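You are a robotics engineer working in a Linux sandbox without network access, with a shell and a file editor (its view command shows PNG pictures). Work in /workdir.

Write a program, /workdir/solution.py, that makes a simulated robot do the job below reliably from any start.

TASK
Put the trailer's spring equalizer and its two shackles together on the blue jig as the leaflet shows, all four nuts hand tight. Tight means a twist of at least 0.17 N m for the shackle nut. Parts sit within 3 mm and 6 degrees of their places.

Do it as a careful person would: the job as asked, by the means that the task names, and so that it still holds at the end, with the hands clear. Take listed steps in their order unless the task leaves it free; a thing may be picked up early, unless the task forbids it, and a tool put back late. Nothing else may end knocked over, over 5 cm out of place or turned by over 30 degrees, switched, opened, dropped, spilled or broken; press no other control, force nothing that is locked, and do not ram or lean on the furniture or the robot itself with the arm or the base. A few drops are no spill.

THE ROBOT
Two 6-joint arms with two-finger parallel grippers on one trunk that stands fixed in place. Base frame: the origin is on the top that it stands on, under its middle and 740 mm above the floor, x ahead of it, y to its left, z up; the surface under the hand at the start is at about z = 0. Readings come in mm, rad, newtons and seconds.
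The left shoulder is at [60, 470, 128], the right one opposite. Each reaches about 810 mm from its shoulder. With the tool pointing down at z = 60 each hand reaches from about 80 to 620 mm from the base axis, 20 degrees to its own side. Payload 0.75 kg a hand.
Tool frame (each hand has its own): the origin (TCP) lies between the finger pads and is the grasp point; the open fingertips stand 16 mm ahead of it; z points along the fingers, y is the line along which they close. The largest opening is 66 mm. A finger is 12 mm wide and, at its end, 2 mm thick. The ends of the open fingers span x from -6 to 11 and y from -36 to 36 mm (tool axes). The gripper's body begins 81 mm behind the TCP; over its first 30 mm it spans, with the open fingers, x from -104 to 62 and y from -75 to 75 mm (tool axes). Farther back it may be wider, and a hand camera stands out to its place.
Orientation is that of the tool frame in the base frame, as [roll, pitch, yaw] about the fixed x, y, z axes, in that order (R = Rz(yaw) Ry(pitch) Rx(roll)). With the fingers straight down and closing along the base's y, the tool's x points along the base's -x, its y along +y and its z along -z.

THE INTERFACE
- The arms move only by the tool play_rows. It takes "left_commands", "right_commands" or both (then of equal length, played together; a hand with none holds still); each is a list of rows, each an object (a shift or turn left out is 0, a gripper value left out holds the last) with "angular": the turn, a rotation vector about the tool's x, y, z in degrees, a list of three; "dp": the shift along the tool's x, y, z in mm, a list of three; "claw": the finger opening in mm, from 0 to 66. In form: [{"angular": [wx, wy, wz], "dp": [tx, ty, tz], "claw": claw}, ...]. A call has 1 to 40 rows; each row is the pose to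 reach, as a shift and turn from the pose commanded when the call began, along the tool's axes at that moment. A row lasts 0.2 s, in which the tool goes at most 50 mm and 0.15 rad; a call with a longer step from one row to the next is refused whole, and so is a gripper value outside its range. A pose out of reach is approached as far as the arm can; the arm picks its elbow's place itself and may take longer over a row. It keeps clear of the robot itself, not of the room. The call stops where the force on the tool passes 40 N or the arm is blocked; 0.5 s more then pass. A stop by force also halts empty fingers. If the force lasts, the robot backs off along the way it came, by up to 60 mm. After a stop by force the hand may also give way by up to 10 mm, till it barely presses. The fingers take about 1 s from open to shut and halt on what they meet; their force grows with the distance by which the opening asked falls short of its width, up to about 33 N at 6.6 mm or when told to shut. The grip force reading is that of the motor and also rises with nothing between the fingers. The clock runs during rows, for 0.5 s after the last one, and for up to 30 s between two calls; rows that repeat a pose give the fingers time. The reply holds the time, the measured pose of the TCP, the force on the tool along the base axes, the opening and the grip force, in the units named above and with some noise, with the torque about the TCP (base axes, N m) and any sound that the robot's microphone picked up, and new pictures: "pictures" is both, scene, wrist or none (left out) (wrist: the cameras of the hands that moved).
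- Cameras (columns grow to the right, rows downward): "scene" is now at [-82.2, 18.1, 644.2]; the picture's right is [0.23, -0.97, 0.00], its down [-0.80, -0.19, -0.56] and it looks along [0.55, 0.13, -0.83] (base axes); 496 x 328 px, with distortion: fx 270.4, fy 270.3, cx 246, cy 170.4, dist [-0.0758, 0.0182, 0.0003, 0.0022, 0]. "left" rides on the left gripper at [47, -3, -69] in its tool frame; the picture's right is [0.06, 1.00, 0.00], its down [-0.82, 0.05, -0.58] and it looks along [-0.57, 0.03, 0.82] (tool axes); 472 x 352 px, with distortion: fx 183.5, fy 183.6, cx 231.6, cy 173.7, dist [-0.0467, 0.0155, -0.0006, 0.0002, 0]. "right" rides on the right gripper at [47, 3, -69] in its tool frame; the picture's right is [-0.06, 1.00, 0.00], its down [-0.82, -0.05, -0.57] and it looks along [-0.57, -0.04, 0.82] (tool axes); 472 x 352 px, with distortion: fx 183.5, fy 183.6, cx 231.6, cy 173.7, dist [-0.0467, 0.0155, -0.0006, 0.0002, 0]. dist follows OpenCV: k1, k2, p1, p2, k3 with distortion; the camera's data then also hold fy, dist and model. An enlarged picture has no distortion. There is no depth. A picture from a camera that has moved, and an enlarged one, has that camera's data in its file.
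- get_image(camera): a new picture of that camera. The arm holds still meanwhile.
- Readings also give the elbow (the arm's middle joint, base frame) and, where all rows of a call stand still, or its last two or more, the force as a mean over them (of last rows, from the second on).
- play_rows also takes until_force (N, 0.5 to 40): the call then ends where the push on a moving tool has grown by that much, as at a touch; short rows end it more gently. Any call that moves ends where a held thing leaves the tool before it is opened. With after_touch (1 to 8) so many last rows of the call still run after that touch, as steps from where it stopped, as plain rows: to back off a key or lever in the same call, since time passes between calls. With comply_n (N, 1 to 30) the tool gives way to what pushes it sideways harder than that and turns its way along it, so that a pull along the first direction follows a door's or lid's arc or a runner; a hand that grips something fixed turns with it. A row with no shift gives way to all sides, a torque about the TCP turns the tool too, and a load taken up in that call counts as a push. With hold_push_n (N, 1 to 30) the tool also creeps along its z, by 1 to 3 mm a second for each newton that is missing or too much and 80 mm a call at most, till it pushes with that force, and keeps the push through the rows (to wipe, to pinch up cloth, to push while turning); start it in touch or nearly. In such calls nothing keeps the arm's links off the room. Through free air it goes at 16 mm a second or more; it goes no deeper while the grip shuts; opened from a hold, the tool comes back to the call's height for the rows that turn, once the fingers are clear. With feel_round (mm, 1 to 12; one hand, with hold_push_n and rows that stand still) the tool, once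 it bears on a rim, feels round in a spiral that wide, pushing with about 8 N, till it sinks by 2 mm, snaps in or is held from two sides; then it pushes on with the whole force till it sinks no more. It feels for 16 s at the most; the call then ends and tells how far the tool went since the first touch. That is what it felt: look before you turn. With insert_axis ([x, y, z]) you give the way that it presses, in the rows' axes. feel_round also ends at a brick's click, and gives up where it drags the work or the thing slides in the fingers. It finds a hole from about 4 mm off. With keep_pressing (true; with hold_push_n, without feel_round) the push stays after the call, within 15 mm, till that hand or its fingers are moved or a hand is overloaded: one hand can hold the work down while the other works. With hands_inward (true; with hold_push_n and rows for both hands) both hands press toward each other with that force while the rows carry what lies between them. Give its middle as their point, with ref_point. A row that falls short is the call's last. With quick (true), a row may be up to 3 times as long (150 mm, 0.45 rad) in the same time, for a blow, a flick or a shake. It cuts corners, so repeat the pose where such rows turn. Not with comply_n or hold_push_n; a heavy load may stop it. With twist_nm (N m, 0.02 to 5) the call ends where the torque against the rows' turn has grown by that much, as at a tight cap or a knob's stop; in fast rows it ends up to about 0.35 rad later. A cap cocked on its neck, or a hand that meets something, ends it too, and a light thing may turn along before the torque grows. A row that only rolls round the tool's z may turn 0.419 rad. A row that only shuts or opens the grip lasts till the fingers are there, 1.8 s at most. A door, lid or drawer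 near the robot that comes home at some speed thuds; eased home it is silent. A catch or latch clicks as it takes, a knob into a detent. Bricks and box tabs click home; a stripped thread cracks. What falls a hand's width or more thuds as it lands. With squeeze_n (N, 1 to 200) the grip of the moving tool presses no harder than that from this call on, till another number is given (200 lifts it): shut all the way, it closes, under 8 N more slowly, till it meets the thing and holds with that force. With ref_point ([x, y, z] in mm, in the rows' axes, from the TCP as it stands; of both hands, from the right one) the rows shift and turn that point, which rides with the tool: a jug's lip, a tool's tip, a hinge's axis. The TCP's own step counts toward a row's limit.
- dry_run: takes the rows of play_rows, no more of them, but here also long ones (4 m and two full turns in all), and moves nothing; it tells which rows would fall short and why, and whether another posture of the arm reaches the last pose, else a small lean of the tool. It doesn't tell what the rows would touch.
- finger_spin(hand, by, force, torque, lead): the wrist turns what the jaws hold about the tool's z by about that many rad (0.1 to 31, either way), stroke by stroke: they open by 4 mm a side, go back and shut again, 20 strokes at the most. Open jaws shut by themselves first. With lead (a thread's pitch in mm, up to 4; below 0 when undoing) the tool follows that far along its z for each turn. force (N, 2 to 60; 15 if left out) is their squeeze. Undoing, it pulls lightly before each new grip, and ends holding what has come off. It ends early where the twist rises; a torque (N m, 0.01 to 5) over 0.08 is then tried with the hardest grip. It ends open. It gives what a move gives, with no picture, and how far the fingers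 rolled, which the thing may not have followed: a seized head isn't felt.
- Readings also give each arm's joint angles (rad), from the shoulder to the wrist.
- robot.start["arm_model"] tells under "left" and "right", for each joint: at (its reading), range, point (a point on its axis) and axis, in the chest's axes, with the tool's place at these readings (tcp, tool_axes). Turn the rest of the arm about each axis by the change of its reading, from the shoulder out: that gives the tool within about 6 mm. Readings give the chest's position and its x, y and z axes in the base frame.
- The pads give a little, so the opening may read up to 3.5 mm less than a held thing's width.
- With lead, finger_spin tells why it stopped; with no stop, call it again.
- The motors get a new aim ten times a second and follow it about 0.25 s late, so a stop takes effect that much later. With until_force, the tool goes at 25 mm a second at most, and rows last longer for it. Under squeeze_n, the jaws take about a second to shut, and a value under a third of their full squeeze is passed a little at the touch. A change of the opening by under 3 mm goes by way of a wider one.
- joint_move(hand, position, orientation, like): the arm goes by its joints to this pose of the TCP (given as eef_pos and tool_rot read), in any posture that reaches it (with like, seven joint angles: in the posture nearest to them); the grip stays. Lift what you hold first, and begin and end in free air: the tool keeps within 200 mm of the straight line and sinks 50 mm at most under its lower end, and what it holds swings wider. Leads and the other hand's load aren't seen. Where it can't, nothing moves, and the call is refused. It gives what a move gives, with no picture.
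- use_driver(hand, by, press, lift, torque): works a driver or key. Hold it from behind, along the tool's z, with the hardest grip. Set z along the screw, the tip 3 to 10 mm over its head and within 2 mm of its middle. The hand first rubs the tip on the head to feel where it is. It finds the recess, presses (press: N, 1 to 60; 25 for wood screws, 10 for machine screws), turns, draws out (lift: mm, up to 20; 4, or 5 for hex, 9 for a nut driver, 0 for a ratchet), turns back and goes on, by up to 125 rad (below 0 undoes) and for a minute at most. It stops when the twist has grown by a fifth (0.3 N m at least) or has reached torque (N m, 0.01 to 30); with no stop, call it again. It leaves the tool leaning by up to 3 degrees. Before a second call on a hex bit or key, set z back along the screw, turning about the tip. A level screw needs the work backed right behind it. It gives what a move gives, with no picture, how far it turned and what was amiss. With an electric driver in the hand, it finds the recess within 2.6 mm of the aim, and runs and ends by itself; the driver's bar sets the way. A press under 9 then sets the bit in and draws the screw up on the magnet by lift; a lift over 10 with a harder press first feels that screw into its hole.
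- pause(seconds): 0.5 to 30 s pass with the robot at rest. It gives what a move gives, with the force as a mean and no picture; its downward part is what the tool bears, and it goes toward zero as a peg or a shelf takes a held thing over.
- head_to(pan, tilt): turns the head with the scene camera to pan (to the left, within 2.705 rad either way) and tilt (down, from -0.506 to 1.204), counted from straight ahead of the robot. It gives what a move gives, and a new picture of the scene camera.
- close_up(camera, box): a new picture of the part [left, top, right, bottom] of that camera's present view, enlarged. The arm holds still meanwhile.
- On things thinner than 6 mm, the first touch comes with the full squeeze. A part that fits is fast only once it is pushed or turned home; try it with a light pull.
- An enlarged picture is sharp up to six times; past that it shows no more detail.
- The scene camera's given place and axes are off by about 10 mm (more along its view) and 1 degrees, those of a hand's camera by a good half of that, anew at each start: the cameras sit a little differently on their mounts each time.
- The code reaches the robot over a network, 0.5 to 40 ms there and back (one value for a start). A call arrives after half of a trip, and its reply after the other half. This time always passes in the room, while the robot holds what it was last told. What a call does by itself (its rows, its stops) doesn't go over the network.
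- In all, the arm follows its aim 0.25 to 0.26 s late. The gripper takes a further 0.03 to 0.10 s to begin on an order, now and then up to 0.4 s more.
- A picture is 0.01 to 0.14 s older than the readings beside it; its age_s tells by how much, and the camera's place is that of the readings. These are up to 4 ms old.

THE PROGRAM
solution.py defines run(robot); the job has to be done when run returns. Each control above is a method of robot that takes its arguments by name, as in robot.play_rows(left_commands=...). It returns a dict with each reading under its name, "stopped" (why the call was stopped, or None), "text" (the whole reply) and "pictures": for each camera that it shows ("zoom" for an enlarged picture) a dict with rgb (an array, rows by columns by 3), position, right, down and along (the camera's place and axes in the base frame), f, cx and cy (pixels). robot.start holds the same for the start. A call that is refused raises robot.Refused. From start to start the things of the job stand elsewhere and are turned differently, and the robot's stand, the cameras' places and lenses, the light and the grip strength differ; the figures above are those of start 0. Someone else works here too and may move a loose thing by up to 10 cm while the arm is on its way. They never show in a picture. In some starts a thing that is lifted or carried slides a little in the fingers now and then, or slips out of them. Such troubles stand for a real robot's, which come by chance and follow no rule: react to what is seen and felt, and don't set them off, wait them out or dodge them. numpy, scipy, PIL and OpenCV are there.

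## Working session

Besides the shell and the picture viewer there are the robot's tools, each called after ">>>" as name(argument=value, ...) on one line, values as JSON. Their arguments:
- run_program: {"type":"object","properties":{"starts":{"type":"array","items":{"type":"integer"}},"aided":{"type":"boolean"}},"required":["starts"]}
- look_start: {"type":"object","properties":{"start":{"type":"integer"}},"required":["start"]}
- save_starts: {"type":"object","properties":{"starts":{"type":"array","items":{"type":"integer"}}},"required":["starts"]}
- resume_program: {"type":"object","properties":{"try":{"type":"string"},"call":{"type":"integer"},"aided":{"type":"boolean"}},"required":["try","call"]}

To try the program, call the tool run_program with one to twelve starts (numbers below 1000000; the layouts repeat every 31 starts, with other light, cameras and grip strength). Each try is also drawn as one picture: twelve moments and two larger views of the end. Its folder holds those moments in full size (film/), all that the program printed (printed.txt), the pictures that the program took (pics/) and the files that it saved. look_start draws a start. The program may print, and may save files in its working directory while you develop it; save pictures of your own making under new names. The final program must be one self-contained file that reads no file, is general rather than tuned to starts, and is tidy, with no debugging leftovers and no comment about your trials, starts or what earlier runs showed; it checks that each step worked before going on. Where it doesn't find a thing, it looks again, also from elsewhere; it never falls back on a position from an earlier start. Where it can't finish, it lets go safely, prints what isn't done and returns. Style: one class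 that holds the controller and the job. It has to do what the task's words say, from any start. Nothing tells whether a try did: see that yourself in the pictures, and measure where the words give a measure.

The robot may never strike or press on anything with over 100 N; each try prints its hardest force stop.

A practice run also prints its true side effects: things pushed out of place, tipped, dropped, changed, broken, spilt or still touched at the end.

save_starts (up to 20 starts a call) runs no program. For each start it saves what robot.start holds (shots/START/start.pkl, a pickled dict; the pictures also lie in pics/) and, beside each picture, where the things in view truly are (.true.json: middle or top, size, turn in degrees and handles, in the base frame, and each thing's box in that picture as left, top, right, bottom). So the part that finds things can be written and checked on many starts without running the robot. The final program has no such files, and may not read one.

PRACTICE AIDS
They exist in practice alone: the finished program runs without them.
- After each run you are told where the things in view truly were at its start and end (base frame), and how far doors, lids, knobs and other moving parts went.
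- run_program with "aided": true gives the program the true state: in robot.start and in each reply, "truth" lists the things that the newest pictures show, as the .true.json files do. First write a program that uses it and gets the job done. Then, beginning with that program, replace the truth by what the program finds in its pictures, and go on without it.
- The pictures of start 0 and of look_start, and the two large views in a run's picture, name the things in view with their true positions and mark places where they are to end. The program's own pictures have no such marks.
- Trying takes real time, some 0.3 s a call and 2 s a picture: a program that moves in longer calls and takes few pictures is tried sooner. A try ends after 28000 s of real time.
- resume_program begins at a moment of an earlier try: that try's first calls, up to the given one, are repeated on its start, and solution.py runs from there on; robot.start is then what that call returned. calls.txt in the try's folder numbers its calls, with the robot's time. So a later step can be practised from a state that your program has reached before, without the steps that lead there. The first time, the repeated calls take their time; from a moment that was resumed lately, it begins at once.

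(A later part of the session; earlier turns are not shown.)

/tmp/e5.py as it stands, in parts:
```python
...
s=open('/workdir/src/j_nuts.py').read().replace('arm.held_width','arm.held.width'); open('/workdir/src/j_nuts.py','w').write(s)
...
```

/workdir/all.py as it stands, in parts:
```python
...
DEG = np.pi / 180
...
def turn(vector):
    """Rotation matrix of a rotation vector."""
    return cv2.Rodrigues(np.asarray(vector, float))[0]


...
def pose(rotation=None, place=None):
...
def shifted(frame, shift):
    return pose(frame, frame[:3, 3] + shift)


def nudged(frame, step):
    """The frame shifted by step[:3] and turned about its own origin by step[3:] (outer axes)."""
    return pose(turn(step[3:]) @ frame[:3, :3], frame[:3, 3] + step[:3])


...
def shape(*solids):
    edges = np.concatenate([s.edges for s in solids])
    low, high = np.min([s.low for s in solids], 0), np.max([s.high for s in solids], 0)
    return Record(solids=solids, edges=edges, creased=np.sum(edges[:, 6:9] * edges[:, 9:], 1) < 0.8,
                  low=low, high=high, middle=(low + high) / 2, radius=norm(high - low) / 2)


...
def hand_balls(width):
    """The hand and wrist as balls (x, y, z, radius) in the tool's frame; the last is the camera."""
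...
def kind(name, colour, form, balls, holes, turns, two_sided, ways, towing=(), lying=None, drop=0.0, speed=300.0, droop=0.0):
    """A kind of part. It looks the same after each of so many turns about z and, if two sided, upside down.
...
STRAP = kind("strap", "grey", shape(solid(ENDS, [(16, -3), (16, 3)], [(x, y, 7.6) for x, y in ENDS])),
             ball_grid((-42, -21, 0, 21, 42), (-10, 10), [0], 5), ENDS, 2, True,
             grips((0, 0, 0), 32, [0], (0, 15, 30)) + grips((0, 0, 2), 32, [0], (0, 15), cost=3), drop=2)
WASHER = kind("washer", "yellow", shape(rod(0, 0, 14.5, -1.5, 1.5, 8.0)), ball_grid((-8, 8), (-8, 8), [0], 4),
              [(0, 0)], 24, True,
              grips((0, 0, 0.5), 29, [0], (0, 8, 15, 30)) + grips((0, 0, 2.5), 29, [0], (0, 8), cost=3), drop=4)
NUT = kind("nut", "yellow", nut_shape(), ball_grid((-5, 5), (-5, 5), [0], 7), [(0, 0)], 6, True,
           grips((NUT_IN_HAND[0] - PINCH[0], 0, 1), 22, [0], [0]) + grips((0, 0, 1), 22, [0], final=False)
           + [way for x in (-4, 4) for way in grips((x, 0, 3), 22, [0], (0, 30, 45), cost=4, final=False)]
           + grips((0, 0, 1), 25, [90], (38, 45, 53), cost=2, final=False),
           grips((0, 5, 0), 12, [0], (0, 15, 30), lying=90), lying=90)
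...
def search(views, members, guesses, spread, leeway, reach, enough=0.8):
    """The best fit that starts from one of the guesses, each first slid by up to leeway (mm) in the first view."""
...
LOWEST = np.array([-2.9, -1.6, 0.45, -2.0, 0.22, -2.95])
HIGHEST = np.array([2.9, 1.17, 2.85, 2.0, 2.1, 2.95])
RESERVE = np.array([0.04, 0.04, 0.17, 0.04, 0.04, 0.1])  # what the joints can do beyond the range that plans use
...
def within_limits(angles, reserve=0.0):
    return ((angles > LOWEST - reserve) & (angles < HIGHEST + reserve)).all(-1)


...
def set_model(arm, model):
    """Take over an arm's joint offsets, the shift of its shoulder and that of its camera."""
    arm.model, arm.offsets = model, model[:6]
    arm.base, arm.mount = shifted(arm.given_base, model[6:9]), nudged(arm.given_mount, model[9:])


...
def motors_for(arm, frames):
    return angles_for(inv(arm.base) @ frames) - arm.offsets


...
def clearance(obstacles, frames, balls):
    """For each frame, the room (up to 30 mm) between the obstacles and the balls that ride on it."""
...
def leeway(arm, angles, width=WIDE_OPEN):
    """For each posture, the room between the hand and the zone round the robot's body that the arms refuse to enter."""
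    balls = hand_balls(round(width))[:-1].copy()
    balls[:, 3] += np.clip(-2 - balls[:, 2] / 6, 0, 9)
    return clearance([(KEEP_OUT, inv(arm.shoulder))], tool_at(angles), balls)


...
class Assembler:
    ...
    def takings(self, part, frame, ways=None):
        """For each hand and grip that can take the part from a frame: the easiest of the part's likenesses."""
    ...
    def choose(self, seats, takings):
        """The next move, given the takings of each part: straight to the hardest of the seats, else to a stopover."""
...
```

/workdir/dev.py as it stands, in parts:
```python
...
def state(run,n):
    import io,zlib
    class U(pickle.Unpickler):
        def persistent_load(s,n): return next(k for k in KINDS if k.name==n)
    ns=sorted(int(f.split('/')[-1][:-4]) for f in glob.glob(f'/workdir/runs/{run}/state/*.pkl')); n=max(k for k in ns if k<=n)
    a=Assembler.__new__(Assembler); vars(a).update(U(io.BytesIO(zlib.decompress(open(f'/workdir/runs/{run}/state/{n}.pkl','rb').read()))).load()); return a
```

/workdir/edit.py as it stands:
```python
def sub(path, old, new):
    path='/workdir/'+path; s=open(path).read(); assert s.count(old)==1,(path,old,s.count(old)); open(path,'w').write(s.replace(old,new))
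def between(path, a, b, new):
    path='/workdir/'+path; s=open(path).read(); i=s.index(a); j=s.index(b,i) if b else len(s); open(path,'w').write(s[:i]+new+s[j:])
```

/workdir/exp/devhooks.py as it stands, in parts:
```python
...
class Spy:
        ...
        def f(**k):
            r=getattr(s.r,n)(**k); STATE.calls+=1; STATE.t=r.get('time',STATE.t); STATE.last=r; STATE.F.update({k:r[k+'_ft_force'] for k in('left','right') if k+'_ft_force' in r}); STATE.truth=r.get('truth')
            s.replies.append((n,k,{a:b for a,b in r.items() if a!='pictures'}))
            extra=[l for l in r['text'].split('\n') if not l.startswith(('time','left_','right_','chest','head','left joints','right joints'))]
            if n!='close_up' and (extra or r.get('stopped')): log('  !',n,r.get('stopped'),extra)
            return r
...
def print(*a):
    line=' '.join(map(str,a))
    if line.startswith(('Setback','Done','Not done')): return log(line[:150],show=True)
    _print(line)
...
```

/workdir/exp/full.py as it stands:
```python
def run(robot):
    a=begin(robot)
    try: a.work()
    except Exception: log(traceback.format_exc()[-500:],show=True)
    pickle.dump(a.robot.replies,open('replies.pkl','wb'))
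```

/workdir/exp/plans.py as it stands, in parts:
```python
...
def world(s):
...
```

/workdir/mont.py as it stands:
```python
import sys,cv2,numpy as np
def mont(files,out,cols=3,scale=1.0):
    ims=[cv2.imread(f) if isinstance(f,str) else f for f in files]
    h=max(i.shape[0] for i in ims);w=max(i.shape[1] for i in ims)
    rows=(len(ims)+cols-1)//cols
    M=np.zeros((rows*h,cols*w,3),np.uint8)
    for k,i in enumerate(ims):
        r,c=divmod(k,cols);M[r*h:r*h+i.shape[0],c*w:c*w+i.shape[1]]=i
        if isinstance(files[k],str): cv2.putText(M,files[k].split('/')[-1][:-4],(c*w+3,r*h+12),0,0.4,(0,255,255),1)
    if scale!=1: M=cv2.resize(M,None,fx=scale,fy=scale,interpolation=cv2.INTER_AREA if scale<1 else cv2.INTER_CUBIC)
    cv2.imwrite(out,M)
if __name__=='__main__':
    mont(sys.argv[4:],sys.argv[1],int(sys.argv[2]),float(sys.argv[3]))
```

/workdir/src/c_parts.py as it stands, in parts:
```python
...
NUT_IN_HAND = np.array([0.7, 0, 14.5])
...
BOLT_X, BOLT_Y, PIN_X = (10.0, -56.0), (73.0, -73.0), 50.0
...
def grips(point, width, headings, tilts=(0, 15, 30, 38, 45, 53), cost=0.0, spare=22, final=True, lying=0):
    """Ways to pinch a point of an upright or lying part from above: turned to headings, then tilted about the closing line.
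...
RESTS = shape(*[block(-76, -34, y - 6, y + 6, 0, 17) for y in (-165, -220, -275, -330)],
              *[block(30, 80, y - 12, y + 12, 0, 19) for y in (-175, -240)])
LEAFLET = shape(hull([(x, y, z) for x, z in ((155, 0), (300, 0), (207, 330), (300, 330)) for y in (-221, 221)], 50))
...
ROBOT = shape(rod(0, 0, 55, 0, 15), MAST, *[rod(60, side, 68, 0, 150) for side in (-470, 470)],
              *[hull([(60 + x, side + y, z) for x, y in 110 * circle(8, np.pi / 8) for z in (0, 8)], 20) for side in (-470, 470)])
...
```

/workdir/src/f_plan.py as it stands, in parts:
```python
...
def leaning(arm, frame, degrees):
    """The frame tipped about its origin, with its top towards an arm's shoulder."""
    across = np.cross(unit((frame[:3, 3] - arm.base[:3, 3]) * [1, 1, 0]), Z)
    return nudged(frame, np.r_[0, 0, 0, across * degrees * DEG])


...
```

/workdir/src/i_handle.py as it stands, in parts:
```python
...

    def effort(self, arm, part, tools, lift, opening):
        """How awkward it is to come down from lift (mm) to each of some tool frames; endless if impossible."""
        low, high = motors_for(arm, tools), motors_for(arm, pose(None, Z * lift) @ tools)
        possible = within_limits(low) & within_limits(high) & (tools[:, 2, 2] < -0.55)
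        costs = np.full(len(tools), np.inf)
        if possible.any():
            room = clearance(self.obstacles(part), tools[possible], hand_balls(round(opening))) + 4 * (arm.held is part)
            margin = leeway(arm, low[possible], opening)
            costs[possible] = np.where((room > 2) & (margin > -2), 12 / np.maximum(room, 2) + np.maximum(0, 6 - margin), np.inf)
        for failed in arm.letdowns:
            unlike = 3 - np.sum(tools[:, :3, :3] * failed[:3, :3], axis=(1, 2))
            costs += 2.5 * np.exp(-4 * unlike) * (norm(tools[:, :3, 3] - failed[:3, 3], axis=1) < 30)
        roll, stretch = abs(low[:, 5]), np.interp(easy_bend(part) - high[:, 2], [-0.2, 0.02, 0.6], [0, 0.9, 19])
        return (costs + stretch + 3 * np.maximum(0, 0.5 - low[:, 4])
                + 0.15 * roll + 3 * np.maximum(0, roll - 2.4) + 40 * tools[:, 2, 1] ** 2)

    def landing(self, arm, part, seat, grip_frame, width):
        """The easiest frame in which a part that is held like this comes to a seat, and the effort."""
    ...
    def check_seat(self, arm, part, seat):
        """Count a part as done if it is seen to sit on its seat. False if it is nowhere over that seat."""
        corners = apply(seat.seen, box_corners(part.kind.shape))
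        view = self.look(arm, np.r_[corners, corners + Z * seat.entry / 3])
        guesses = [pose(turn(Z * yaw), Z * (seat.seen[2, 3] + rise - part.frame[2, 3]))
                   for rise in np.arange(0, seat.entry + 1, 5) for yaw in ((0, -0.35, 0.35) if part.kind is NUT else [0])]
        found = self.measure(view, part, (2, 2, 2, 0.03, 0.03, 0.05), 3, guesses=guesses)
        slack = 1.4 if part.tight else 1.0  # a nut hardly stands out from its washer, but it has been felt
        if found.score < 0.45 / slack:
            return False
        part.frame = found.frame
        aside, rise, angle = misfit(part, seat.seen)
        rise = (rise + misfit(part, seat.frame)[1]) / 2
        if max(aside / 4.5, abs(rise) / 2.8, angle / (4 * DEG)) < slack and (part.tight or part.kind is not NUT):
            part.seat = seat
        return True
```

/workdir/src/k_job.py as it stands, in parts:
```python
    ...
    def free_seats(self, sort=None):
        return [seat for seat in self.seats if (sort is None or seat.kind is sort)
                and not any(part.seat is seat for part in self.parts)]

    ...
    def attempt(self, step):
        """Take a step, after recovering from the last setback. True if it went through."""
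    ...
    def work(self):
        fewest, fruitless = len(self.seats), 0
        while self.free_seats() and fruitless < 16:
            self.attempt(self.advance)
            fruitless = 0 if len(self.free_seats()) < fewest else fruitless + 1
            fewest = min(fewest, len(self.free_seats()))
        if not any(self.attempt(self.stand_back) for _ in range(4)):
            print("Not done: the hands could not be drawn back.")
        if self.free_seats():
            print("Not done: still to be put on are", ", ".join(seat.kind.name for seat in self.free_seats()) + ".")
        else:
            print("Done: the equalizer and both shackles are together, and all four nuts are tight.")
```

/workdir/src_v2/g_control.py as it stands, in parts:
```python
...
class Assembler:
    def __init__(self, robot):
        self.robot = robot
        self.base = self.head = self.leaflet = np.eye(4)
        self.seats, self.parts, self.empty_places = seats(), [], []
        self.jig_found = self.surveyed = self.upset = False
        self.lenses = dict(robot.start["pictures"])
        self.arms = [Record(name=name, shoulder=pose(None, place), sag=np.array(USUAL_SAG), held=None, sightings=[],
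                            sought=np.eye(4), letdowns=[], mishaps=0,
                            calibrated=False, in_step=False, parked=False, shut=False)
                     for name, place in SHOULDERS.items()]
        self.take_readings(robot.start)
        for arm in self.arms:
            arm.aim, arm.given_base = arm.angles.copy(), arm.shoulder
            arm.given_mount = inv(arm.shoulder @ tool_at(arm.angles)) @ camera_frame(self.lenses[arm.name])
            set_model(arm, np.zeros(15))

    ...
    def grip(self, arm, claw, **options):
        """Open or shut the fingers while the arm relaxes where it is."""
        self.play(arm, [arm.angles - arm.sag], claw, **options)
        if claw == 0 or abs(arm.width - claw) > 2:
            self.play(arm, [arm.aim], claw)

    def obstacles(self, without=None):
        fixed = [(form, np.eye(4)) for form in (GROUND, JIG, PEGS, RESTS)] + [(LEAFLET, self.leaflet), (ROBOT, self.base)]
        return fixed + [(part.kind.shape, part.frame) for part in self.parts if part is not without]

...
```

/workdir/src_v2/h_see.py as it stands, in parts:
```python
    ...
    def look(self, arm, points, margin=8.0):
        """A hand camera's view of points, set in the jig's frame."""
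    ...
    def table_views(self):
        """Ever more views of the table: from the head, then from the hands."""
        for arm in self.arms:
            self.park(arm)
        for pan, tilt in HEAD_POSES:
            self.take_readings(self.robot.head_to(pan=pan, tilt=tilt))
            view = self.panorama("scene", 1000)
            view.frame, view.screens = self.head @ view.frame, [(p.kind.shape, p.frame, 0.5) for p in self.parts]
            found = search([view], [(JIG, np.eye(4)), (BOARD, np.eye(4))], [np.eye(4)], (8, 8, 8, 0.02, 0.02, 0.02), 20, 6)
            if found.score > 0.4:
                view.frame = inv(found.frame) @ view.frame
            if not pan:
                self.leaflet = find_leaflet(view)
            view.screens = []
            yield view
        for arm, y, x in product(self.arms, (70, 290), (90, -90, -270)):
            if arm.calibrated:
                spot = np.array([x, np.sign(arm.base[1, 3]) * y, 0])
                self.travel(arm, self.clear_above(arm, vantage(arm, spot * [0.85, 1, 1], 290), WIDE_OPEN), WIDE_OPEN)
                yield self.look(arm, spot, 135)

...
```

```bash
cd /workdir && cat exp/fake.py exp/rand.py
```

```text
import dev, copy
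from collections import Counter
from plans import *
def trial(s,p):
    rng=np.random.default_rng(s); w,J=world(s); st=w.robot.start; T=w.parts
    while sum(x.kind is NUT for x in T)<4: T.append(Record(kind=NUT,seat=None,frame=pose(None,(-150,-100-45*len(T)%200,15))))
    for x in T: x.tight=False
    class R:
        class Refused(Exception): pass
        start=st; q={'left':w.arms[0].aim.copy(),'right':w.arms[1].aim.copy()}; width={'left':66,'right':66}; want=20; torque=0; t=0; n=0
        def reply(s,stopped=None):
            r={'stopped':stopped,'text':''}; s.n+=1
            for k in s.q:
                f=pose(None,SHOULDERS[k])@tool_at(s.q[k]+USUAL_SAG); r.update({k+'_tool_rot':Rotation.from_matrix(f[:3,:3]).as_euler('xyz'),k+'_eef_pos':f[:3,3],k+'_width':s.width[k],k+'_ft_force':[0,0,0],k+'_ft_torque':[0,0,s.torque]})
            return r
        def play_rows(s,left_commands=None,right_commands=None,twist_nm=None,quick=False):
            k='left' if left_commands else 'right'; rows=left_commands or right_commands; t0=tool_at(s.q[k]); last=np.eye(4); arm=a.arms[k=='right']; s.t+=.2*len(rows)+.5
            stop=rng.integers(len(rows)) if rng.random()<p else -1
            for i,r in enumerate(rows):
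                f=pose(turn(np.array(r['angular'])*DEG),r['dp']); g=gap(last,f); last=f
                if norm(g[:3])>50*(1+2*quick) or norm(g[3:])>.15*(1+2*quick): print('LONG ROW',g,quick); raise s.Refused('long')
                if 'claw' in r and not (r['claw']==0 and s.width[k]==0): s.width[k]=r['claw'] or s.want
                s.q[k]=angles_for(t0@f)
                if i==stop:
                    if arm.held and rng.random()<.5: s.width[k]=0
                    return s.reply('force')
            s.torque=0
            if arm.held and arm.held.kind is NUT:
                z=(tool_of(arm)@arm.in_hand)[2,3]
                if twist_nm: arm.in_hand=shifted(arm.in_hand,Z*1.2)
                if z<94.5:
                    s.torque=.4
                    if twist_nm: s.q[k]=angles_for(t0); return s.reply('the torque grew')
            return s.reply()
        def joint_move(s,hand,position,orientation): s.q[hand]=angles_for(inv(pose(None,SHOULDERS[hand]))@pose(Rotation.from_euler('xyz',orientation).as_matrix(),position)); return s.reply()
        def pause(s,seconds): return s.reply()
        def head_to(s,**k): return s.reply()
        def close_up(s,camera,box):
            L=dict(st['pictures'][camera]); L['rgb']=np.zeros((12,12,3),np.uint8)
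            if camera!='scene':
                arm=a.arms[camera=='right']; f=arm.shoulder@tool_at(s.q[camera]+USUAL_SAG)@arm.given_mount; L.update(position=f[:3,3],right=f[:3,0],down=f[:3,1],along=f[:3,2])
            return {'pictures':{'zoom':L}}
    r=R(); a=Assembler(r)
    dev.search=lambda v,m,g,*x,**k: Record(frame=g[0],score=.8 if rng.random()>3*p else .2,count=100,information=np.eye(6)*10)
    dev.blue_plates=lambda v:[(J,0)]; dev.find_leaflet=lambda v:np.eye(4)
    dev.find_parts=lambda v,sorts,t:[Record(kind=x.kind,frame=x.frame,merit=1.3) for x in T if any(x.kind is k for k in sorts) and not any(norm(x.frame[:3,3]-o.frame[:3,3])<5 for o in a.parts)]
    th=a.take_hold; out=[]
    def take(plan): r.want=plan.grip.width-1; out.append('%s%s%s'%(plan.part.kind.name[0].upper(),plan.arm.name[0],'~' if not hasattr(plan,'seat') else '' if plan.seat.final else '*')); th(plan)
    a.take_hold=take; t0=time.time(); msgs=[]; dev.print=lambda *x:msgs.append(' '.join(x)); a.work()
    print(s,'cpu %.0f sim %.0f calls %d'%(time.time()-t0,r.t,r.n),' '.join(out),dict(Counter(m[:45] for m in msgs)))
for s in sys.argv[2:]: trial(int(s),float(sys.argv[1]))
from plans import *
W=[world(s) for s in range(16)]
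def mid(p): return apply(p.frame,p.kind.shape.middle)
def gapto(p,obs): 
    P=apply(p.frame,p.kind.shape.edges[::4,:3]); return min(shape_distance(f,apply(inv(fr),P)).min() for f,fr in obs)
if sys.argv[1]=='stats':
    for k in KINDS:
        if k in (STRAP,WASHER) if False else k.name in('strap','washer'): continue
        M=np.array([mid(p) for a,J in W for p in a.parts if p.kind is k]); G=[gapto(p,[(o.kind.shape,o.frame) for o in a.parts if o is not p]) for a,J in W for p in a.parts if p.kind is k]; F=[gapto(p,a.obstacles(p)[1:6]) for a,J in W for p in a.parts if p.kind is k]
        print(k.name,M.min(0),M.max(0),np.sort(G)[:6].round(),np.sort(F)[:6].round())
    sys.exit()
for seed in (map(int,sys.argv[2:]) if sys.argv[1]=='why' else range(int(sys.argv[1]),int(sys.argv[2]))):
    rng=np.random.default_rng(seed); a,_=world(seed%16); J=np.array([rng.choice([305,355,405]),rng.choice([15,-35,-85]),0]); a.base=pose(None,-J); a.leaflet=pose(None,Y*rng.uniform(-40,85))
    for arm in a.arms: arm.given_base=a.base@arm.shoulder; set_model(arm,np.zeros(15))
    a.parts=[p for p in a.parts if p.kind.name in('strap','washer')]
    for k in [EQUALIZER]+[LINK]*2+[BUSHING]*5+[NUT]*4:
        pool=[p for w,_ in W for p in w.parts if p.kind is k]
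        while True:
            o=pool[rng.integers(len(pool))]; R=turn(Z*rng.uniform(0,6.3))@turn(X*(0 if abs(o.frame[2,2])>.5 else (98 if k is LINK else 90))*DEG)
            f=pose(R,mid(o)+np.r_[rng.uniform(-45,45,2),0]-R@k.shape.middle); f=shifted(f,Z*sunk(k.shape,f)[1]); p=Record(kind=k,frame=f,seat=None)
            if gapto(p,a.obstacles()[1:6])>3 and gapto(p,a.obstacles()[6:])>8 and level(sunk(k.shape,f)[0])==level(mid(p))<10: break
        a.parts.append(p)
    out=[]
    for it in range(40):
        if not a.free_seats(): break
        k=a.free_seats()[0].kind; loose=[p for p in a.parts if p.kind is k and not p.seat]
        early=[a.plan_stopover(a.takings(p,p.frame),a.free_seats(NUT)[0]) for p in a.parts if p.kind is NUT is not k and behind_jig(p) and a.takings(p,p.frame)]
        if early and early[0].seat: early[0].part.frame=early[0].seat.frame; out.append('early'); continue
        if k.name in('strap','washer') and seed%3: loose[0].seat=a.free_seats()[0]; loose[0].frame=loose[0].seat.frame; continue
        plan=a.choose(a.free_seats(k),[a.takings(p,p.frame) for p in loose])
        if plan.seat is None and len(out)<4:
            t0=time.time(); t=min(map(a.plan_tow,loose),key=lambda o:o.cost)
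            if t.moves is not None: t.part.frame=t.moves[-1]@t.part.frame; out.append('tow %s %.0f %.0fs'%(k.name,t.cost,time.time()-t0)); continue
        if plan.seat is None:
            p=loose[0]
            if sys.argv[1]=='why':
                rows=[]
                for arm,g,S in product(a.arms,k.grips,k.symmetries):
                    t=p.frame@S@g.frame; q=motors_for(arm,t); over=np.maximum(0,np.maximum(LOWEST-q,q-HIGHEST))
                    if t[2,2]<-.55 and over[2]<.2:
                        rooms=[float(clearance([o],t,hand_balls(g.width+8))) for o in a.obstacles(p)]; rows.append((over.max()*50+max(0,2-min(rooms)),'%s slant %d q%d over %.2f room %.0f obs %d'%(arm.name[0],np.arccos(-t[2,2])/DEG,over.argmax()+1,over.max(),min(rooms),np.argmin(rooms))))
                out.append([r for _,r in sorted(rows)[:2]])
            out.append('FAIL %s jig%s base%s up%.1f takings%d'%(k.name,mid(p).round(),(mid(p)+J).round(),p.frame[2,2],len(a.takings(p,p.frame)))); p.seat=a.free_seats()[0]; p.frame=p.seat.frame; continue
        plan.part.frame=plan.seat.frame; plan.part.seat=plan.seat if plan.seat.final else None
    if out or it>26: print(seed,J[:2],it,out,flush=True)
```

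```bash
cd /workdir && cat > /tmp/e.py <<'EOF'
from edit import *
sub('src/g_control.py','return fixed + [(part.kind.shape, part.frame) for part in self.parts if part is not without]','return fixed + [(part.kind.shape, (part.seat or part).frame) for part in self.parts if part is not without]')
sub('src/g_control.py','''        self.jig_found = self.surveyed = self.upset = False
''','''        self.jig_found = self.surveyed = self.upset = False
        self.fruitless = 0  # steps since a part was last seated
''')
between('src/i_handle.py','    def effort(','        for failed in arm.letdowns:','''    def effort(self, arm, part, tools, lift, opening):
        """How awkward it is to come down from lift (mm) to each of some tool frames; endless if impossible.

        The longer nothing has worked, the less room the hand and its joints are asked to have.
        """
        daring = np.clip((self.fruitless - 4) / 4, 0, 1)
        low, high = motors_for(arm, tools), motors_for(arm, pose(None, Z * lift) @ tools)
        possible = within_limits(np.array([low, high]), daring * RESERVE / 2).all(0) & (tools[:, 2, 2] < -0.55)
        costs = np.full(len(tools), np.inf)
        if possible.any():
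            room = clearance(self.obstacles(part), tools[possible], hand_balls(round(opening))) + 4 * (arm.held is part)
            margin = leeway(arm, low[possible], opening)
            cramped = 12 / np.maximum(room, 2) + 4 * np.maximum(0, 2 - room) + np.maximum(0, 6 - margin)
            costs[possible] = np.where((room > 2 - 4 * daring) & (margin > -2), cramped, np.inf)
''')
sub('src/k_job.py','''        fewest, fruitless = len(self.seats), 0
        while self.free_seats() and fruitless < 16:
            self.attempt(self.advance)
            fruitless = 0 if len(self.free_seats()) < fewest else fruitless + 1
''','''        fewest = len(self.seats)
        while self.free_seats() and self.fruitless < 16:
            self.attempt(self.advance)
            self.fruitless = 0 if len(self.free_seats()) < fewest else self.fruitless + 1
''')
EOF
PYTHONPATH=. python3 /tmp/e.py; sed -n 1,28p src/i_handle.py; cat exp/plans.py | head -30; sed -i 's/; th(plan)$/; return th(plan)/' exp/fake.py; sed -i 's/\.load()); return a$/.load()); vars(a).setdefault("fruitless",0); return a/' dev.py; ls runs | tr '\n' ' '
```

```text
    # ------------------------------------------------------------ choosing grips

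    def effort(self, arm, part, tools, lift, opening):
        """How awkward it is to come down from lift (mm) to each of some tool frames; endless if impossible.

        The longer nothing has worked, the less room the hand and its joints are asked to have.
        """
        daring = np.clip((self.fruitless - 4) / 4, 0, 1)
        low, high = motors_for(arm, tools), motors_for(arm, pose(None, Z * lift) @ tools)
        possible = within_limits(np.array([low, high]), daring * RESERVE / 2).all(0) & (tools[:, 2, 2] < -0.55)
        costs = np.full(len(tools), np.inf)
        if possible.any():
            room = clearance(self.obstacles(part), tools[possible], hand_balls(round(opening))) + 4 * (arm.held is part)
            margin = leeway(arm, low[possible], opening)
            cramped = 12 / np.maximum(room, 2) + 4 * np.maximum(0, 2 - room) + np.maximum(0, 6 - margin)
            costs[possible] = np.where((room > 2 - 4 * daring) & (margin > -2), cramped, np.inf)
        for failed in arm.letdowns:
            unlike = 3 - np.sum(tools[:, :3, :3] * failed[:3, :3], axis=(1, 2))
            costs += 2.5 * np.exp(-4 * unlike) * (norm(tools[:, :3, 3] - failed[:3, 3], axis=1) < 30)
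        roll, stretch = abs(low[:, 5]), np.interp(easy_bend(part) - high[:, 2], [-0.2, 0.02, 0.6], [0, 0.9, 19])
        return (costs + stretch + 3 * np.maximum(0, 0.5 - low[:, 4])
                + 0.15 * roll + 3 * np.maximum(0, roll - 2.4) + 40 * tools[:, 2, 1] ** 2)

    def landing(self, arm, part, seat, grip_frame, width):
        """The easiest frame in which a part that is held like this comes to a seat, and the effort."""
        drop, spins = part.kind.drop * seat.final, part.kind is NUT and seat.final
        most_lean = 3.5 if seat.final and part.kind.shape.high[2] > 10 else 8
import sys,json
from dev import *
KIND={'link':LINK,'bushing':BUSHING,'equalizer':EQUALIZER,'strap':STRAP,'washer':WASHER,'nut':NUT}
def things_of(s):
    out=[]
    for f in sorted(glob.glob(f'shots/{s}/pics/*.true.json')):
        d=json.load(open(f)); d=d if isinstance(d,list) else d['things']
        for t in d:
            if t['name'].split()[-1] in KIND and not any(norm(np.array(t['centre'])-o['centre'])<2 for o in out): out.append(t)
    return out
def world(s):
    st=pickle.load(open(f'shots/{s}/start.pkl','rb')); a=Assembler(Record(start=st)); things=things_of(s)
    J=np.array(max([t['centre'] for t in things if 'strap' in t['name']],key=lambda c:c[1]))*[1,1,0]+[-55,175,0]
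    a.base=pose(None,-J)
    for arm in a.arms: arm.given_base=a.base@arm.shoulder; set_model(arm,np.zeros(15)); arm.angles=PARKED.copy()
    for t in things:
        k=KIND[t['name'].split()[-1]]; R=turn(Z*(t['yaw']+(90 if k is not NUT else 0))*DEG)@turn(X*t['tilt']*DEG)
        a.parts.append(Record(kind=k,seat=None,frame=pose(R,np.array(t['centre'])-J)@pose(None,{'link':[0,0,-41.5],'equalizer':[-20,0,0]}.get(k.name,[0,0,0]))))
    return a,J
if __name__=='__main__':
  for s in map(int,sys.argv[1:]):
    a,J=world(s); S=seats(); out=[]; t0=time.time()
    for k in KIND.values():
        for it in range(14):
            free=[x for x in S if x.kind is k and not any(p.seat is x for p in a.parts)]; loose=[p for p in a.parts if p.kind is k and not p.seat]
            if not free or not loose: break
            plan=a.choose(free,[a.takings(p,p.frame) for p in loose])
            if plan.seat is None: out.append('FAIL %s %s'%(k.name,[(p.frame[:3,3]+J).round().astype(int).tolist() for p in loose])); break
            out.append('%s%s%d%s:%.0f'%(k.name[0].upper(),plan.arm.name[0],round(angle_between(plan.grip.frame[:3,2],-Z)/DEG),'' if plan.seat.final else '*',plan.cost))
            if k is LINK and plan.start[2,2]<.5:
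002_start1 003_start0 004_start1 004_start5 004_start7 004_start8 005_start11 005_start2 005_start5 006_start5 007_start5 008_start0 009_start0 010_start7 011_start4 011_start7 012_start7 013_start7 014_start7 015_start7 016_start7 017_start7 018_start7 019_start7 020_start7 021_start0 021_start1 021_start13 021_start14 021_start15 021_start3 021_start4 021_start5 021_start6 021_start8 022_start0 022_start13 022_start6 022_start8 023_start0 023_start10 023_start6 023_start8 024_start31 024_start32 024_start33 024_start34 024_start35 024_start36 024_start46 024_start8 025_start34 025_start36 025_start39 025_start45 026_start36 027_start45 028_start45 029_start45 030_start45 031_start65 031_start66 031_start67 031_start77 032_start65 032_start66 032_start67 032_start77 033_start32 033_start43 033_start65 033_start67 034_start71 034_start96 034_start97 034_start98 035_start63 035_start64 035_start73 035_start75 
```

```bash
cd /workdir && cat > exp/noisy.py <<'EOF'
from plans import *
import os
runs=[r for r in sorted(os.listdir('runs')) if r[:3] in('023','024','025','031','032','033','034','035')]
M=[]; Z0=[]
for r in runs:
    try: s=state(r,110)
    except Exception as e: continue
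    if all(x.calibrated for x in s.arms):
        J=np.r_[(np.round((inv(s.base)[:2,3]-[355,-35])/50)*50+[355,-35]),0]
        M.append((r,[(pose(None,J)@x.given_base,x.model) for x in s.arms]))
        Z0.append([(p.kind,p.frame) for p in s.parts if p.kind in (STRAP,WASHER) if True] if False else [(p.kind,p.frame) for p in s.parts if p.kind.name in('strap','washer')])
print(len(M), 'washer z',np.percentile([f[2,3] for z in Z0 for k,f in z if k is WASHER],[0,10,50,90,100]),'strap z',np.percentile([f[2,3] for z in Z0 for k,f in z if k is STRAP],[0,10,50,90,100]))
for (r,models),flat in list(zip(M,Z0))[int(sys.argv[1])::2]:
  for J in [(405,15,0),(405,-85,0),(405,-35,0),(305,-85,0),(305,15,0)]:
    J=np.array(J); a,_=world(0); a.base=pose(None,-J); a.leaflet=pose(None,Y*np.random.uniform(-40,85))
    for arm,(gb,m) in zip(a.arms,models): arm.given_base=a.base@gb; set_model(arm,m)
    a.parts=[Record(kind=k,frame=f,seat=None) for k,f in flat]; out=[]; worst={}
    for it in range(40):
        if not a.free_seats(): break
        k=a.free_seats()[0].kind; loose=[p for p in a.parts if p.kind is k and not p.seat]
        if not loose: loose=[Record(kind=k,seat=None,frame=pose(None,(-30,220,9-k.shape.low[2])))]; a.parts+=loose
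        for a.fruitless in (0,6,8):
            plan=a.choose(a.free_seats(k),[a.takings(p,p.frame) for p in loose])
            if plan.seat is not None: break
        if a.fruitless: out.append('%s %s daring %d'%(k.name,'FAIL' if plan.seat is None else 'ok',a.fruitless))
        if plan.seat is None: p=loose[0]; p.seat=a.free_seats()[0]; p.frame=p.seat.frame; continue
        worst[k.name[:2]]=max(worst.get(k.name[:2],0),int(plan.cost))
        plan.part.frame=plan.seat.frame; plan.part.seat=plan.seat if plan.seat.final else None
    print(r,J[:2],it,worst,out,flush=True)
EOF
(timeout 500 ./py exp/noisy.py 0 > /tmp/n0.txt 2>&1 &) ; timeout 500 ./py exp/noisy.py 1 > /tmp/n1.txt 2>&1; sleep 5; head -1 /tmp/n0.txt; cat /tmp/n0.txt /tmp/n1.txt | wc -l; cat /tmp/n0.txt /tmp/n1.txt | grep -v "\[\]$"; head -22 /tmp/n0.txt
```

```text
24 washer z [18.41 18.47 18.48 18.49 18.5 ] strap z [21.95 21.99 22.01 22.04 22.11]
30
24 washer z [18.41 18.47 18.48 18.49 18.5 ] strap z [21.95 21.99 22.01 22.04 22.11]
24 washer z [18.41 18.47 18.48 18.49 18.5 ] strap z [21.95 21.99 22.01 22.04 22.11]
24 washer z [18.41 18.47 18.48 18.49 18.5 ] strap z [21.95 21.99 22.01 22.04 22.11]
023_start0 [405  15] 22 {'li': 2, 'bu': 3, 'eq': 14, 'st': 14, 'wa': 18, 'nu': 10} []
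023_start0 [405 -85] 23 {'li': 3, 'bu': 3, 'eq': 5, 'st': 2, 'wa': 6, 'nu': 22} []
023_start0 [405 -35] 21 {'li': 2, 'bu': 4, 'eq': 10, 'st': 3, 'wa': 8, 'nu': 12} []
023_start0 [305 -85] 21 {'li': 2, 'bu': 2, 'eq': 6, 'st': 2, 'wa': 5, 'nu': 10} []
023_start0 [305  15] 20 {'li': 1, 'bu': 2, 'eq': 3, 'st': 7, 'wa': 9, 'nu': 10} []
023_start6 [405  15] 22 {'li': 2, 'bu': 2, 'eq': 11, 'st': 14, 'wa': 18, 'nu': 10} []
023_start6 [405 -85] 22 {'li': 3, 'bu': 3, 'eq': 5, 'st': 2, 'wa': 5, 'nu': 21} []
023_start6 [405 -35] 21 {'li': 2, 'bu': 3, 'eq': 8, 'st': 3, 'wa': 7, 'nu': 10} []
023_start6 [305 -85] 21 {'li': 2, 'bu': 2, 'eq': 5, 'st': 2, 'wa': 5, 'nu': 10} []
023_start6 [305  15] 19 {'li': 1, 'bu': 2, 'eq': 3, 'st': 4, 'wa': 8, 'nu': 10} []
025_start34 [405  15] 22 {'li': 2, 'bu': 2, 'eq': 12, 'st': 14, 'wa': 18, 'nu': 10} []
025_start34 [405 -85] 22 {'li': 3, 'bu': 3, 'eq': 5, 'st': 2, 'wa': 6, 'nu': 22} []
025_start34 [405 -35] 21 {'li': 2, 'bu': 4, 'eq': 10, 'st': 3, 'wa': 8, 'nu': 10} []
025_start34 [305 -85] 21 {'li': 2, 'bu': 2, 'eq': 5, 'st': 2, 'wa': 5, 'nu': 10} []
```

```bash
cd /workdir && cat > /tmp/d2.py <<'EOF'
from dev import *
a=state('035_start64',751)
nut=[p for p in a.parts if not p.seat][0]
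for i in range(3):
    plan=a.choose(a.free_seats(NUT),[a.takings(nut,nut.frame)]); print(plan.arm.name,plan.cost,plan.seat.frame[:3,3],plan.seat.final)
    if plan.seat.final: break
    nut.frame=plan.seat.frame
EOF
./py /tmp/d2.py; awk 'length>120 {print FILENAME":"FNR": "length}' src/*.py | wc -l;  awk 'length>120 {print FILENAME":"FNR":"$0}' src/*.py
```

```text
right 10.122189992904367 [-130.    0.   15.] False
left 6.097648089742189 [10. 73. 93.] True
27
src/c_parts.py:41:    balls += [(-50, 0, -125, 22), (-82, -11, -118, 27), (-82, 11, -118, 27)] + [(0, 0, z, 42) for z in (-135, -170, -205)]
src/c_parts.py:86:    """Ways to pinch a point of an upright or lying part from above: turned to headings, then tilted about the closing line.
src/c_parts.py:96:def kind(name, colour, form, balls, holes, turns, two_sided, ways, towing=(), lying=None, drop=0.0, speed=300.0, droop=0.0):
src/c_parts.py:115:            ENDS, 2, False, grips((HALF_SPAN, 0, 62), 14, (90, 270)), grips((0, 6, 12), 6, (0, 180), (0, 15, 30), lying=90),
src/c_parts.py:125:                 [way for y in BOLT_Y for way in grips((0, y, 14), 32, np.sign(y) * 14 + np.r_[90, 270], (0, 15, 30, 45))],
src/c_parts.py:155:              *[hull([(60 + x, side + y, z) for x, y in 110 * circle(8, np.pi / 8) for z in (0, 8)], 20) for side in (-470, 470)])
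src/c_parts.py:165:    return np.select([((b.low[:2] < flat) & (flat < b.high[:2])).all(-1) for b in blocks], [b.high[2] for b in blocks], 0.0)
src/c_parts.py:181:             (STRAP, pairs, shoulder + 44, tips), (WASHER, bolts, shoulder + 50, tips), (NUT, bolts, shoulder + 53, tips)]
src/d_wsurvey.py:10:    coarse = np.where(region[::8, ::8, None], logs[::8, ::8], np.median(logs[region][::7], axis=0) if region.any() else 0)
src/d_wsurvey.py:98:    starts = [(frame, 0) for upright in (True, False) for frame in [f for f in ranked if (f[2, 2] > 0.5) == upright][:3]]
src/d_wsurvey.py:104:        guesses = [start @ inv(local) @ pose(turn(Z * yaw * DEG)) for yaw in ((0, -5, 5) if len(sort.feet) > 1 else [0])]
src/d_wsurvey.py:105:        found = search([view], [(form, local)], guesses, (4, 4, 0.5, tip, tip, 0.2), 5, 1 + form.radius / 14, enough=0.65)
src/d_wsurvey.py:108:        found.merit = found.score + 0.5 * total / np.sqrt(area * np.clip(len(pixels), area, 2 * area)) - 0.05 * (lean > 0)
src/d_wsurvey.py:133:            part = max(options, key=lambda option: option.merit - 0.2 * (option.kind is STRAP))  # a link holds a strap's outline
src/f_plan.py:36:    """The posture for a tool frame at no less than a height, drawn in or out as reach, radius or the elbow's bend ask."""
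src/f_plan.py:42:    return next((option for option in options if within_limits(option) and option[2] > bend and leeway(arm, option) > 6),
src/g_control.py:145:        fixed = [(form, np.eye(4)) for form in (GROUND, JIG, PEGS, RESTS)] + [(LEAFLET, self.leaflet), (ROBOT, self.base)]
src/h_see.py:89:            found = search([view], [(JIG, np.eye(4)), (BOARD, np.eye(4))], [np.eye(4)], (8, 8, 8, 0.02, 0.02, 0.02), 20, 6)
src/i_handle.py:31:            costs = self.effort(arm, part, pose(None, Z * drop) @ goals @ grip_frame, seat.entry - drop + 12, width + 10)
src/i_handle.py:55:                cost = taking.cost + self.landing(taking.arm, taking.part, seat, taking.grip.frame, taking.grip.width)[1]
src/i_handle.py:96:        direct = [min([self.plan(options, seat) for options in takings or [[]]], key=lambda plan: plan.cost) for seat in seats]
src/i_handle.py:231:            moves = np.array([nudged(shifted(pivot, Z * lift), share * step) for share in np.linspace(0.1, 1, 10)]) @ inv(pivot)
src/i_handle.py:240:                if taking.cost + toil < best.cost and np.isfinite(self.effort(taking.arm, part, tools, 10, taking.opening)).all():
src/i_handle.py:385:                   for rise in np.arange(0, seat.entry + 1, 5) for yaw in ((0, -0.35, 0.35) if part.kind is NUT else [0])]
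src/j_nuts.py:15:            postures = motors_for(arm, np.array([leaning(arm, flat, lean) for flat in flats]) @ pose(None, -NUT_IN_HAND))
src/k_job.py:19:        square = abs(arm.in_hand[2, 2]) > np.cos(5 * DEG) and (abs(arm.in_hand[:3, 3] - NUT_IN_HAND) < [3.5, 3, 6]).all()
src/k_job.py:21:        takings = [Record(part=part, arm=arm, cost=0.0, grip=Record(frame=inv(arm.in_hand), width=arm.width, final=final))]
```

```bash
cd /workdir && rm -rf src_v3 && cp -r src src_v3 && cat > /tmp/e.py <<'EOF'
from edit import *
P='src/c_parts.py'
sub(P,'''    balls += [(-50, 0, -125, 22), (-82, -11, -118, 27), (-82, 11, -118, 27)] + [(0, 0, z, 42) for z in (-135, -170, -205)]
''','''    balls += [(-50, 0, -125, 22), (-82, -11, -118, 27), (-82, 11, -118, 27)]
    balls += [(0, 0, z, 42) for z in (-135, -170, -205)]
''')
sub(P,'''    """Ways to pinch a point of an upright or lying part from above: turned to headings, then tilted about the closing line.

    A grip that isn't final only serves to stand the part somewhere else.
''','''    """Ways to pinch a point of an upright or lying part from above.

    The hand is turned to each heading, then tilted about the line along which it closes.
    A grip that isn't final only serves to stand the part somewhere else.
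''')
sub(P,'''two_sided, ways, towing=(), lying=None, drop=0.0, speed=300.0, droop=0.0):''','''two_sided, ways, towing=(), lying=None,
         drop=0.0, speed=300.0, droop=0.0):''')
sub(P,'''(90, 270)), grips((0, 6, 12), 6, (0, 180), (0, 15, 30), lying=90),
            lying=98, speed=240, droop=0.004)''','''(90, 270)),
            grips((0, 6, 12), 6, (0, 180), (0, 15, 30), lying=90), lying=98, speed=240, droop=0.004)''')
sub(P,'''[way for y in BOLT_Y for way in grips((0, y, 14), 32''','''[way for y in BOLT_Y
                  for way in grips((0, y, 14), 32''')
sub(P,'''for z in (0, 8)], 20) for side in (-470, 470)])''','''for z in (0, 8)], 20)
                for side in (-470, 470)])''')
sub(P,'''    return np.select([((b.low[:2] < flat) & (flat < b.high[:2])).all(-1) for b in blocks], [b.high[2] for b in blocks], 0.0)
''','''    inside = [((body.low[:2] < flat) & (flat < body.high[:2])).all(-1) for body in blocks]
    return np.select(inside, [body.high[2] for body in blocks], 0.0)
''')
sub(P,'''(WASHER, bolts, shoulder + 50, tips), (NUT, bolts''','''(WASHER, bolts, shoulder + 50, tips),
             (NUT, bolts''')
P='src/d_wsurvey.py'
sub(P,'''    coarse = np.where(region[::8, ::8, None], logs[::8, ::8], np.median(logs[region][::7], axis=0) if region.any() else 0)
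''','''    overall = np.median(logs[region][::7], axis=0) if region.any() else 0
    coarse = np.where(region[::8, ::8, None], logs[::8, ::8], overall)
''')
sub(P,'''    starts = [(frame, 0) for upright in (True, False) for frame in''','''    starts = [(frame, 0) for upright in (True, False)
              for frame in''')
sub(P,'''        guesses = [start @ inv(local) @ pose(turn(Z * yaw * DEG)) for yaw in ((0, -5, 5) if len(sort.feet) > 1 else [0])]
        found = search([view], [(form, local)], guesses, (4, 4, 0.5, tip, tip, 0.2), 5, 1 + form.radius / 14, enough=0.65)
''','''        yaws = (0, -5, 5) if len(sort.feet) > 1 else [0]
        found = search([view], [(form, local)], [start @ inv(local) @ pose(turn(Z * yaw * DEG)) for yaw in yaws],
                       (4, 4, 0.5, tip, tip, 0.2), 5, 1 + form.radius / 14, enough=0.65)
''')
sub(P,'''        found.merit = found.score + 0.5 * total / np.sqrt(area * np.clip(len(pixels), area, 2 * area)) - 0.05 * (lean > 0)
''','''        colour_match = total / np.sqrt(area * np.clip(len(pixels), area, 2 * area))
        found.merit = found.score + 0.5 * colour_match - 0.05 * (lean > 0)
''')
sub(P,'''            part = max(options, key=lambda option: option.merit - 0.2 * (option.kind is STRAP))  # a link holds a strap's outline
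''','''            # A link holds the outline of a strap, so a strap has to fit clearly better.
            part = max(options, key=lambda option: option.merit - 0.2 * (option.kind is STRAP))
''')
P='src/f_plan.py'
sub(P,'''"""The posture for a tool frame at no less than a height, drawn in or out as reach, radius or the elbow's bend ask."""''','''"""The posture for a tool frame at no less than a height, drawn in or out for reach, radius or elbow bend."""''')
sub(P,'''    return next((option for option in options if within_limits(option) and option[2] > bend and leeway(arm, option) > 6),
                np.clip(options[0], LOWEST - RESERVE, HIGHEST + RESERVE))
''','''    possible = (option for option in options if within_limits(option) and option[2] > bend and leeway(arm, option) > 6)
    return next(possible, np.clip(options[0], LOWEST - RESERVE, HIGHEST + RESERVE))
''')
sub('src/g_control.py','''PEGS, RESTS)] + [(LEAFLET, self.leaflet), (ROBOT, self.base)]
''','''PEGS, RESTS)]
        fixed += [(LEAFLET, self.leaflet), (ROBOT, self.base)]
''')
P='src/h_see.py'
sub(P,'''[np.eye(4)], (8, 8, 8, 0.02, 0.02, 0.02), 20, 6)''','''[np.eye(4)],
                           (8, 8, 8, 0.02, 0.02, 0.02), 20, 6)''')
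sub(P,'(70, 290), (90','(80, 320), (90')
sub(P,'self.look(arm, spot, 135)','self.look(arm, spot, 150)')
P='src/i_handle.py'
sub(P,'''            costs = self.effort(arm, part, pose(None, Z * drop) @ goals @ grip_frame, seat.entry - drop + 12, width + 10)
''','''            tools = pose(None, Z * drop) @ goals @ grip_frame
            costs = self.effort(arm, part, tools, seat.entry - drop + 12, width + 10)
''')
sub(P,'''                cost = taking.cost + self.landing(taking.arm, taking.part, seat, taking.grip.frame, taking.grip.width)[1]
                if cost < best.cost:
                    best = Record(**{**vars(taking), "cost": cost, "seat": seat})
''','''                _, cost = self.landing(taking.arm, taking.part, seat, taking.grip.frame, taking.grip.width)
                if taking.cost + cost < best.cost:
                    best = Record(**{**vars(taking), "cost": taking.cost + cost, "seat": seat})
''')
sub(P,'''key=lambda plan: plan.cost) for seat in seats]''','''key=lambda plan: plan.cost)
                  for seat in seats]''')
sub(P,'''            moves = np.array([nudged(shifted(pivot, Z * lift), share * step) for share in np.linspace(0.1, 1, 10)]) @ inv(pivot)
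''','''            moves = [nudged(shifted(pivot, Z * lift), share * step) for share in np.linspace(0.1, 1, 10)] @ inv(pivot)
''')
sub(P,'''                if taking.cost + toil < best.cost and np.isfinite(self.effort(taking.arm, part, tools, 10, taking.opening)).all():
''','''                if (taking.cost + toil < best.cost
                        and np.isfinite(self.effort(taking.arm, part, tools, 10, taking.opening)).all()):
''')
sub(P,'''        guesses = [pose(turn(Z * yaw), Z * (seat.seen[2, 3] + rise - part.frame[2, 3]))
                   for rise in np.arange(0, seat.entry + 1, 5) for yaw in ((0, -0.35, 0.35) if part.kind is NUT else [0])]
''','''        yaws = (0, -0.35, 0.35) if part.kind is NUT else [0]
        guesses = [pose(turn(Z * yaw), Z * (seat.seen[2, 3] + rise - part.frame[2, 3]))
                   for rise in np.arange(0, seat.entry + 1, 5) for yaw in yaws]
''')
sub('src/j_nuts.py','''            postures = motors_for(arm, np.array([leaning(arm, flat, lean) for flat in flats]) @ pose(None, -NUT_IN_HAND))
''','''            postures = motors_for(arm, [leaning(arm, flat, lean) for flat in flats] @ pose(None, -NUT_IN_HAND))
''')
sub('src/k_job.py','''        square = abs(arm.in_hand[2, 2]) > np.cos(5 * DEG) and (abs(arm.in_hand[:3, 3] - NUT_IN_HAND) < [3.5, 3, 6]).all()
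''','''        centred = (abs(arm.in_hand[:3, 3] - NUT_IN_HAND) < [3.5, 3, 6]).all()
        square = centred and abs(arm.in_hand[2, 2]) > np.cos(5 * DEG)
''')
sub('src/k_job.py','''        takings = [Record(part=part, arm=arm, cost=0.0, grip=Record(frame=inv(arm.in_hand), width=arm.width, final=final))]
''','''        grip = Record(frame=inv(arm.in_hand), width=arm.width, final=final)
        takings = [Record(part=part, arm=arm, grip=grip, cost=0.0)]
''')
EOF
PYTHONPATH=. python3 /tmp/e.py; awk 'length>120 {print FILENAME":"FNR":"$0}' src/*.py; python3 build.py; (timeout 280 ./py exp/fake.py 0.02 3 8 2>&1 | tail -3 | cut -c1-700 &) ; timeout 280 ./py exp/fake.py 0 6 12 2>&1 | tail -3 | cut -c1-700; sleep 20
```

```text
6 cpu 33 sim 728 calls 397 Lr Lr Br Br Br Bl Bl El* Er Sr Sr Wr Wr Wr Wr Nr Nr Nr Nr {'Done: the equalizer and both shackles are tog': 1}
12 cpu 52 sim 765 calls 414 Ll Ll Br Bl Bl Bl Bl El* Er Sr Sr Wr Wr Wr Wr Nl Nr Nr Nr* Nl {'Done: the equalizer and both shackles are tog': 1}
```

```bash
cd /workdir && for r in runs/02[5-9]* runs/03*; do n=$(grep -c "SEAT strap" $r/log.txt); j=$(grep "jiggle" $r/log.txt | grep -E "w 3[01]\." | sed -E 's/.*\[ *([-0-9. ]+)\] w.*F \[([-0-9. ]+)\].*/\1 F \2/' | awk '{print $3"("$NF")"}' | tr '\n' ' '); [ $n -gt 0 ] && echo $r $n $j; done
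```

```text
runs/025_start39 2
runs/025_start45 2
runs/031_start65 2 80.2(3.0)
runs/031_start66 2
runs/031_start77 2 82.5(3.5) 86.3(4.6) 85.1(9.5)
runs/034_start71 2 79.8(6.0)
runs/034_start96 2 80.9(-0.9) 85.6(7.8) 79.9(5.1)
runs/034_start97 2 86.5(16.2) 80.3(12.1)
runs/034_start98 2 81.2(5.8)
runs/035_start63 2 82.4(1.9) 79.7(8.9)
runs/035_start64 2
runs/035_start73 4 87.7(12.7) 87.5(11.2) 86.8(9.9) 80.5(7.5)
runs/035_start75 2 86.6(6.2) 81.0(-2.6)
```

```bash
cd /workdir && pkill -f exp/fake.py; timeout 200 ./py exp/fake.py 0.01 8 2>&1 | tail -3 | cut -c1-900; python3 build.py exp/full.py
```

```text
8 cpu 48 sim 807 calls 438 Ll Ll Ll Bl Bl Br Bl Bl El* Er Sr Sr Wr Wr Wr Wr Wr Nr Nr Nr* Nl Nl {'Setback: the bushing has shifted in the finge': 1, 'Setback: the right arm did not get there (for': 1, 'Done: the equalizer and both shackles are tog': 1}
```

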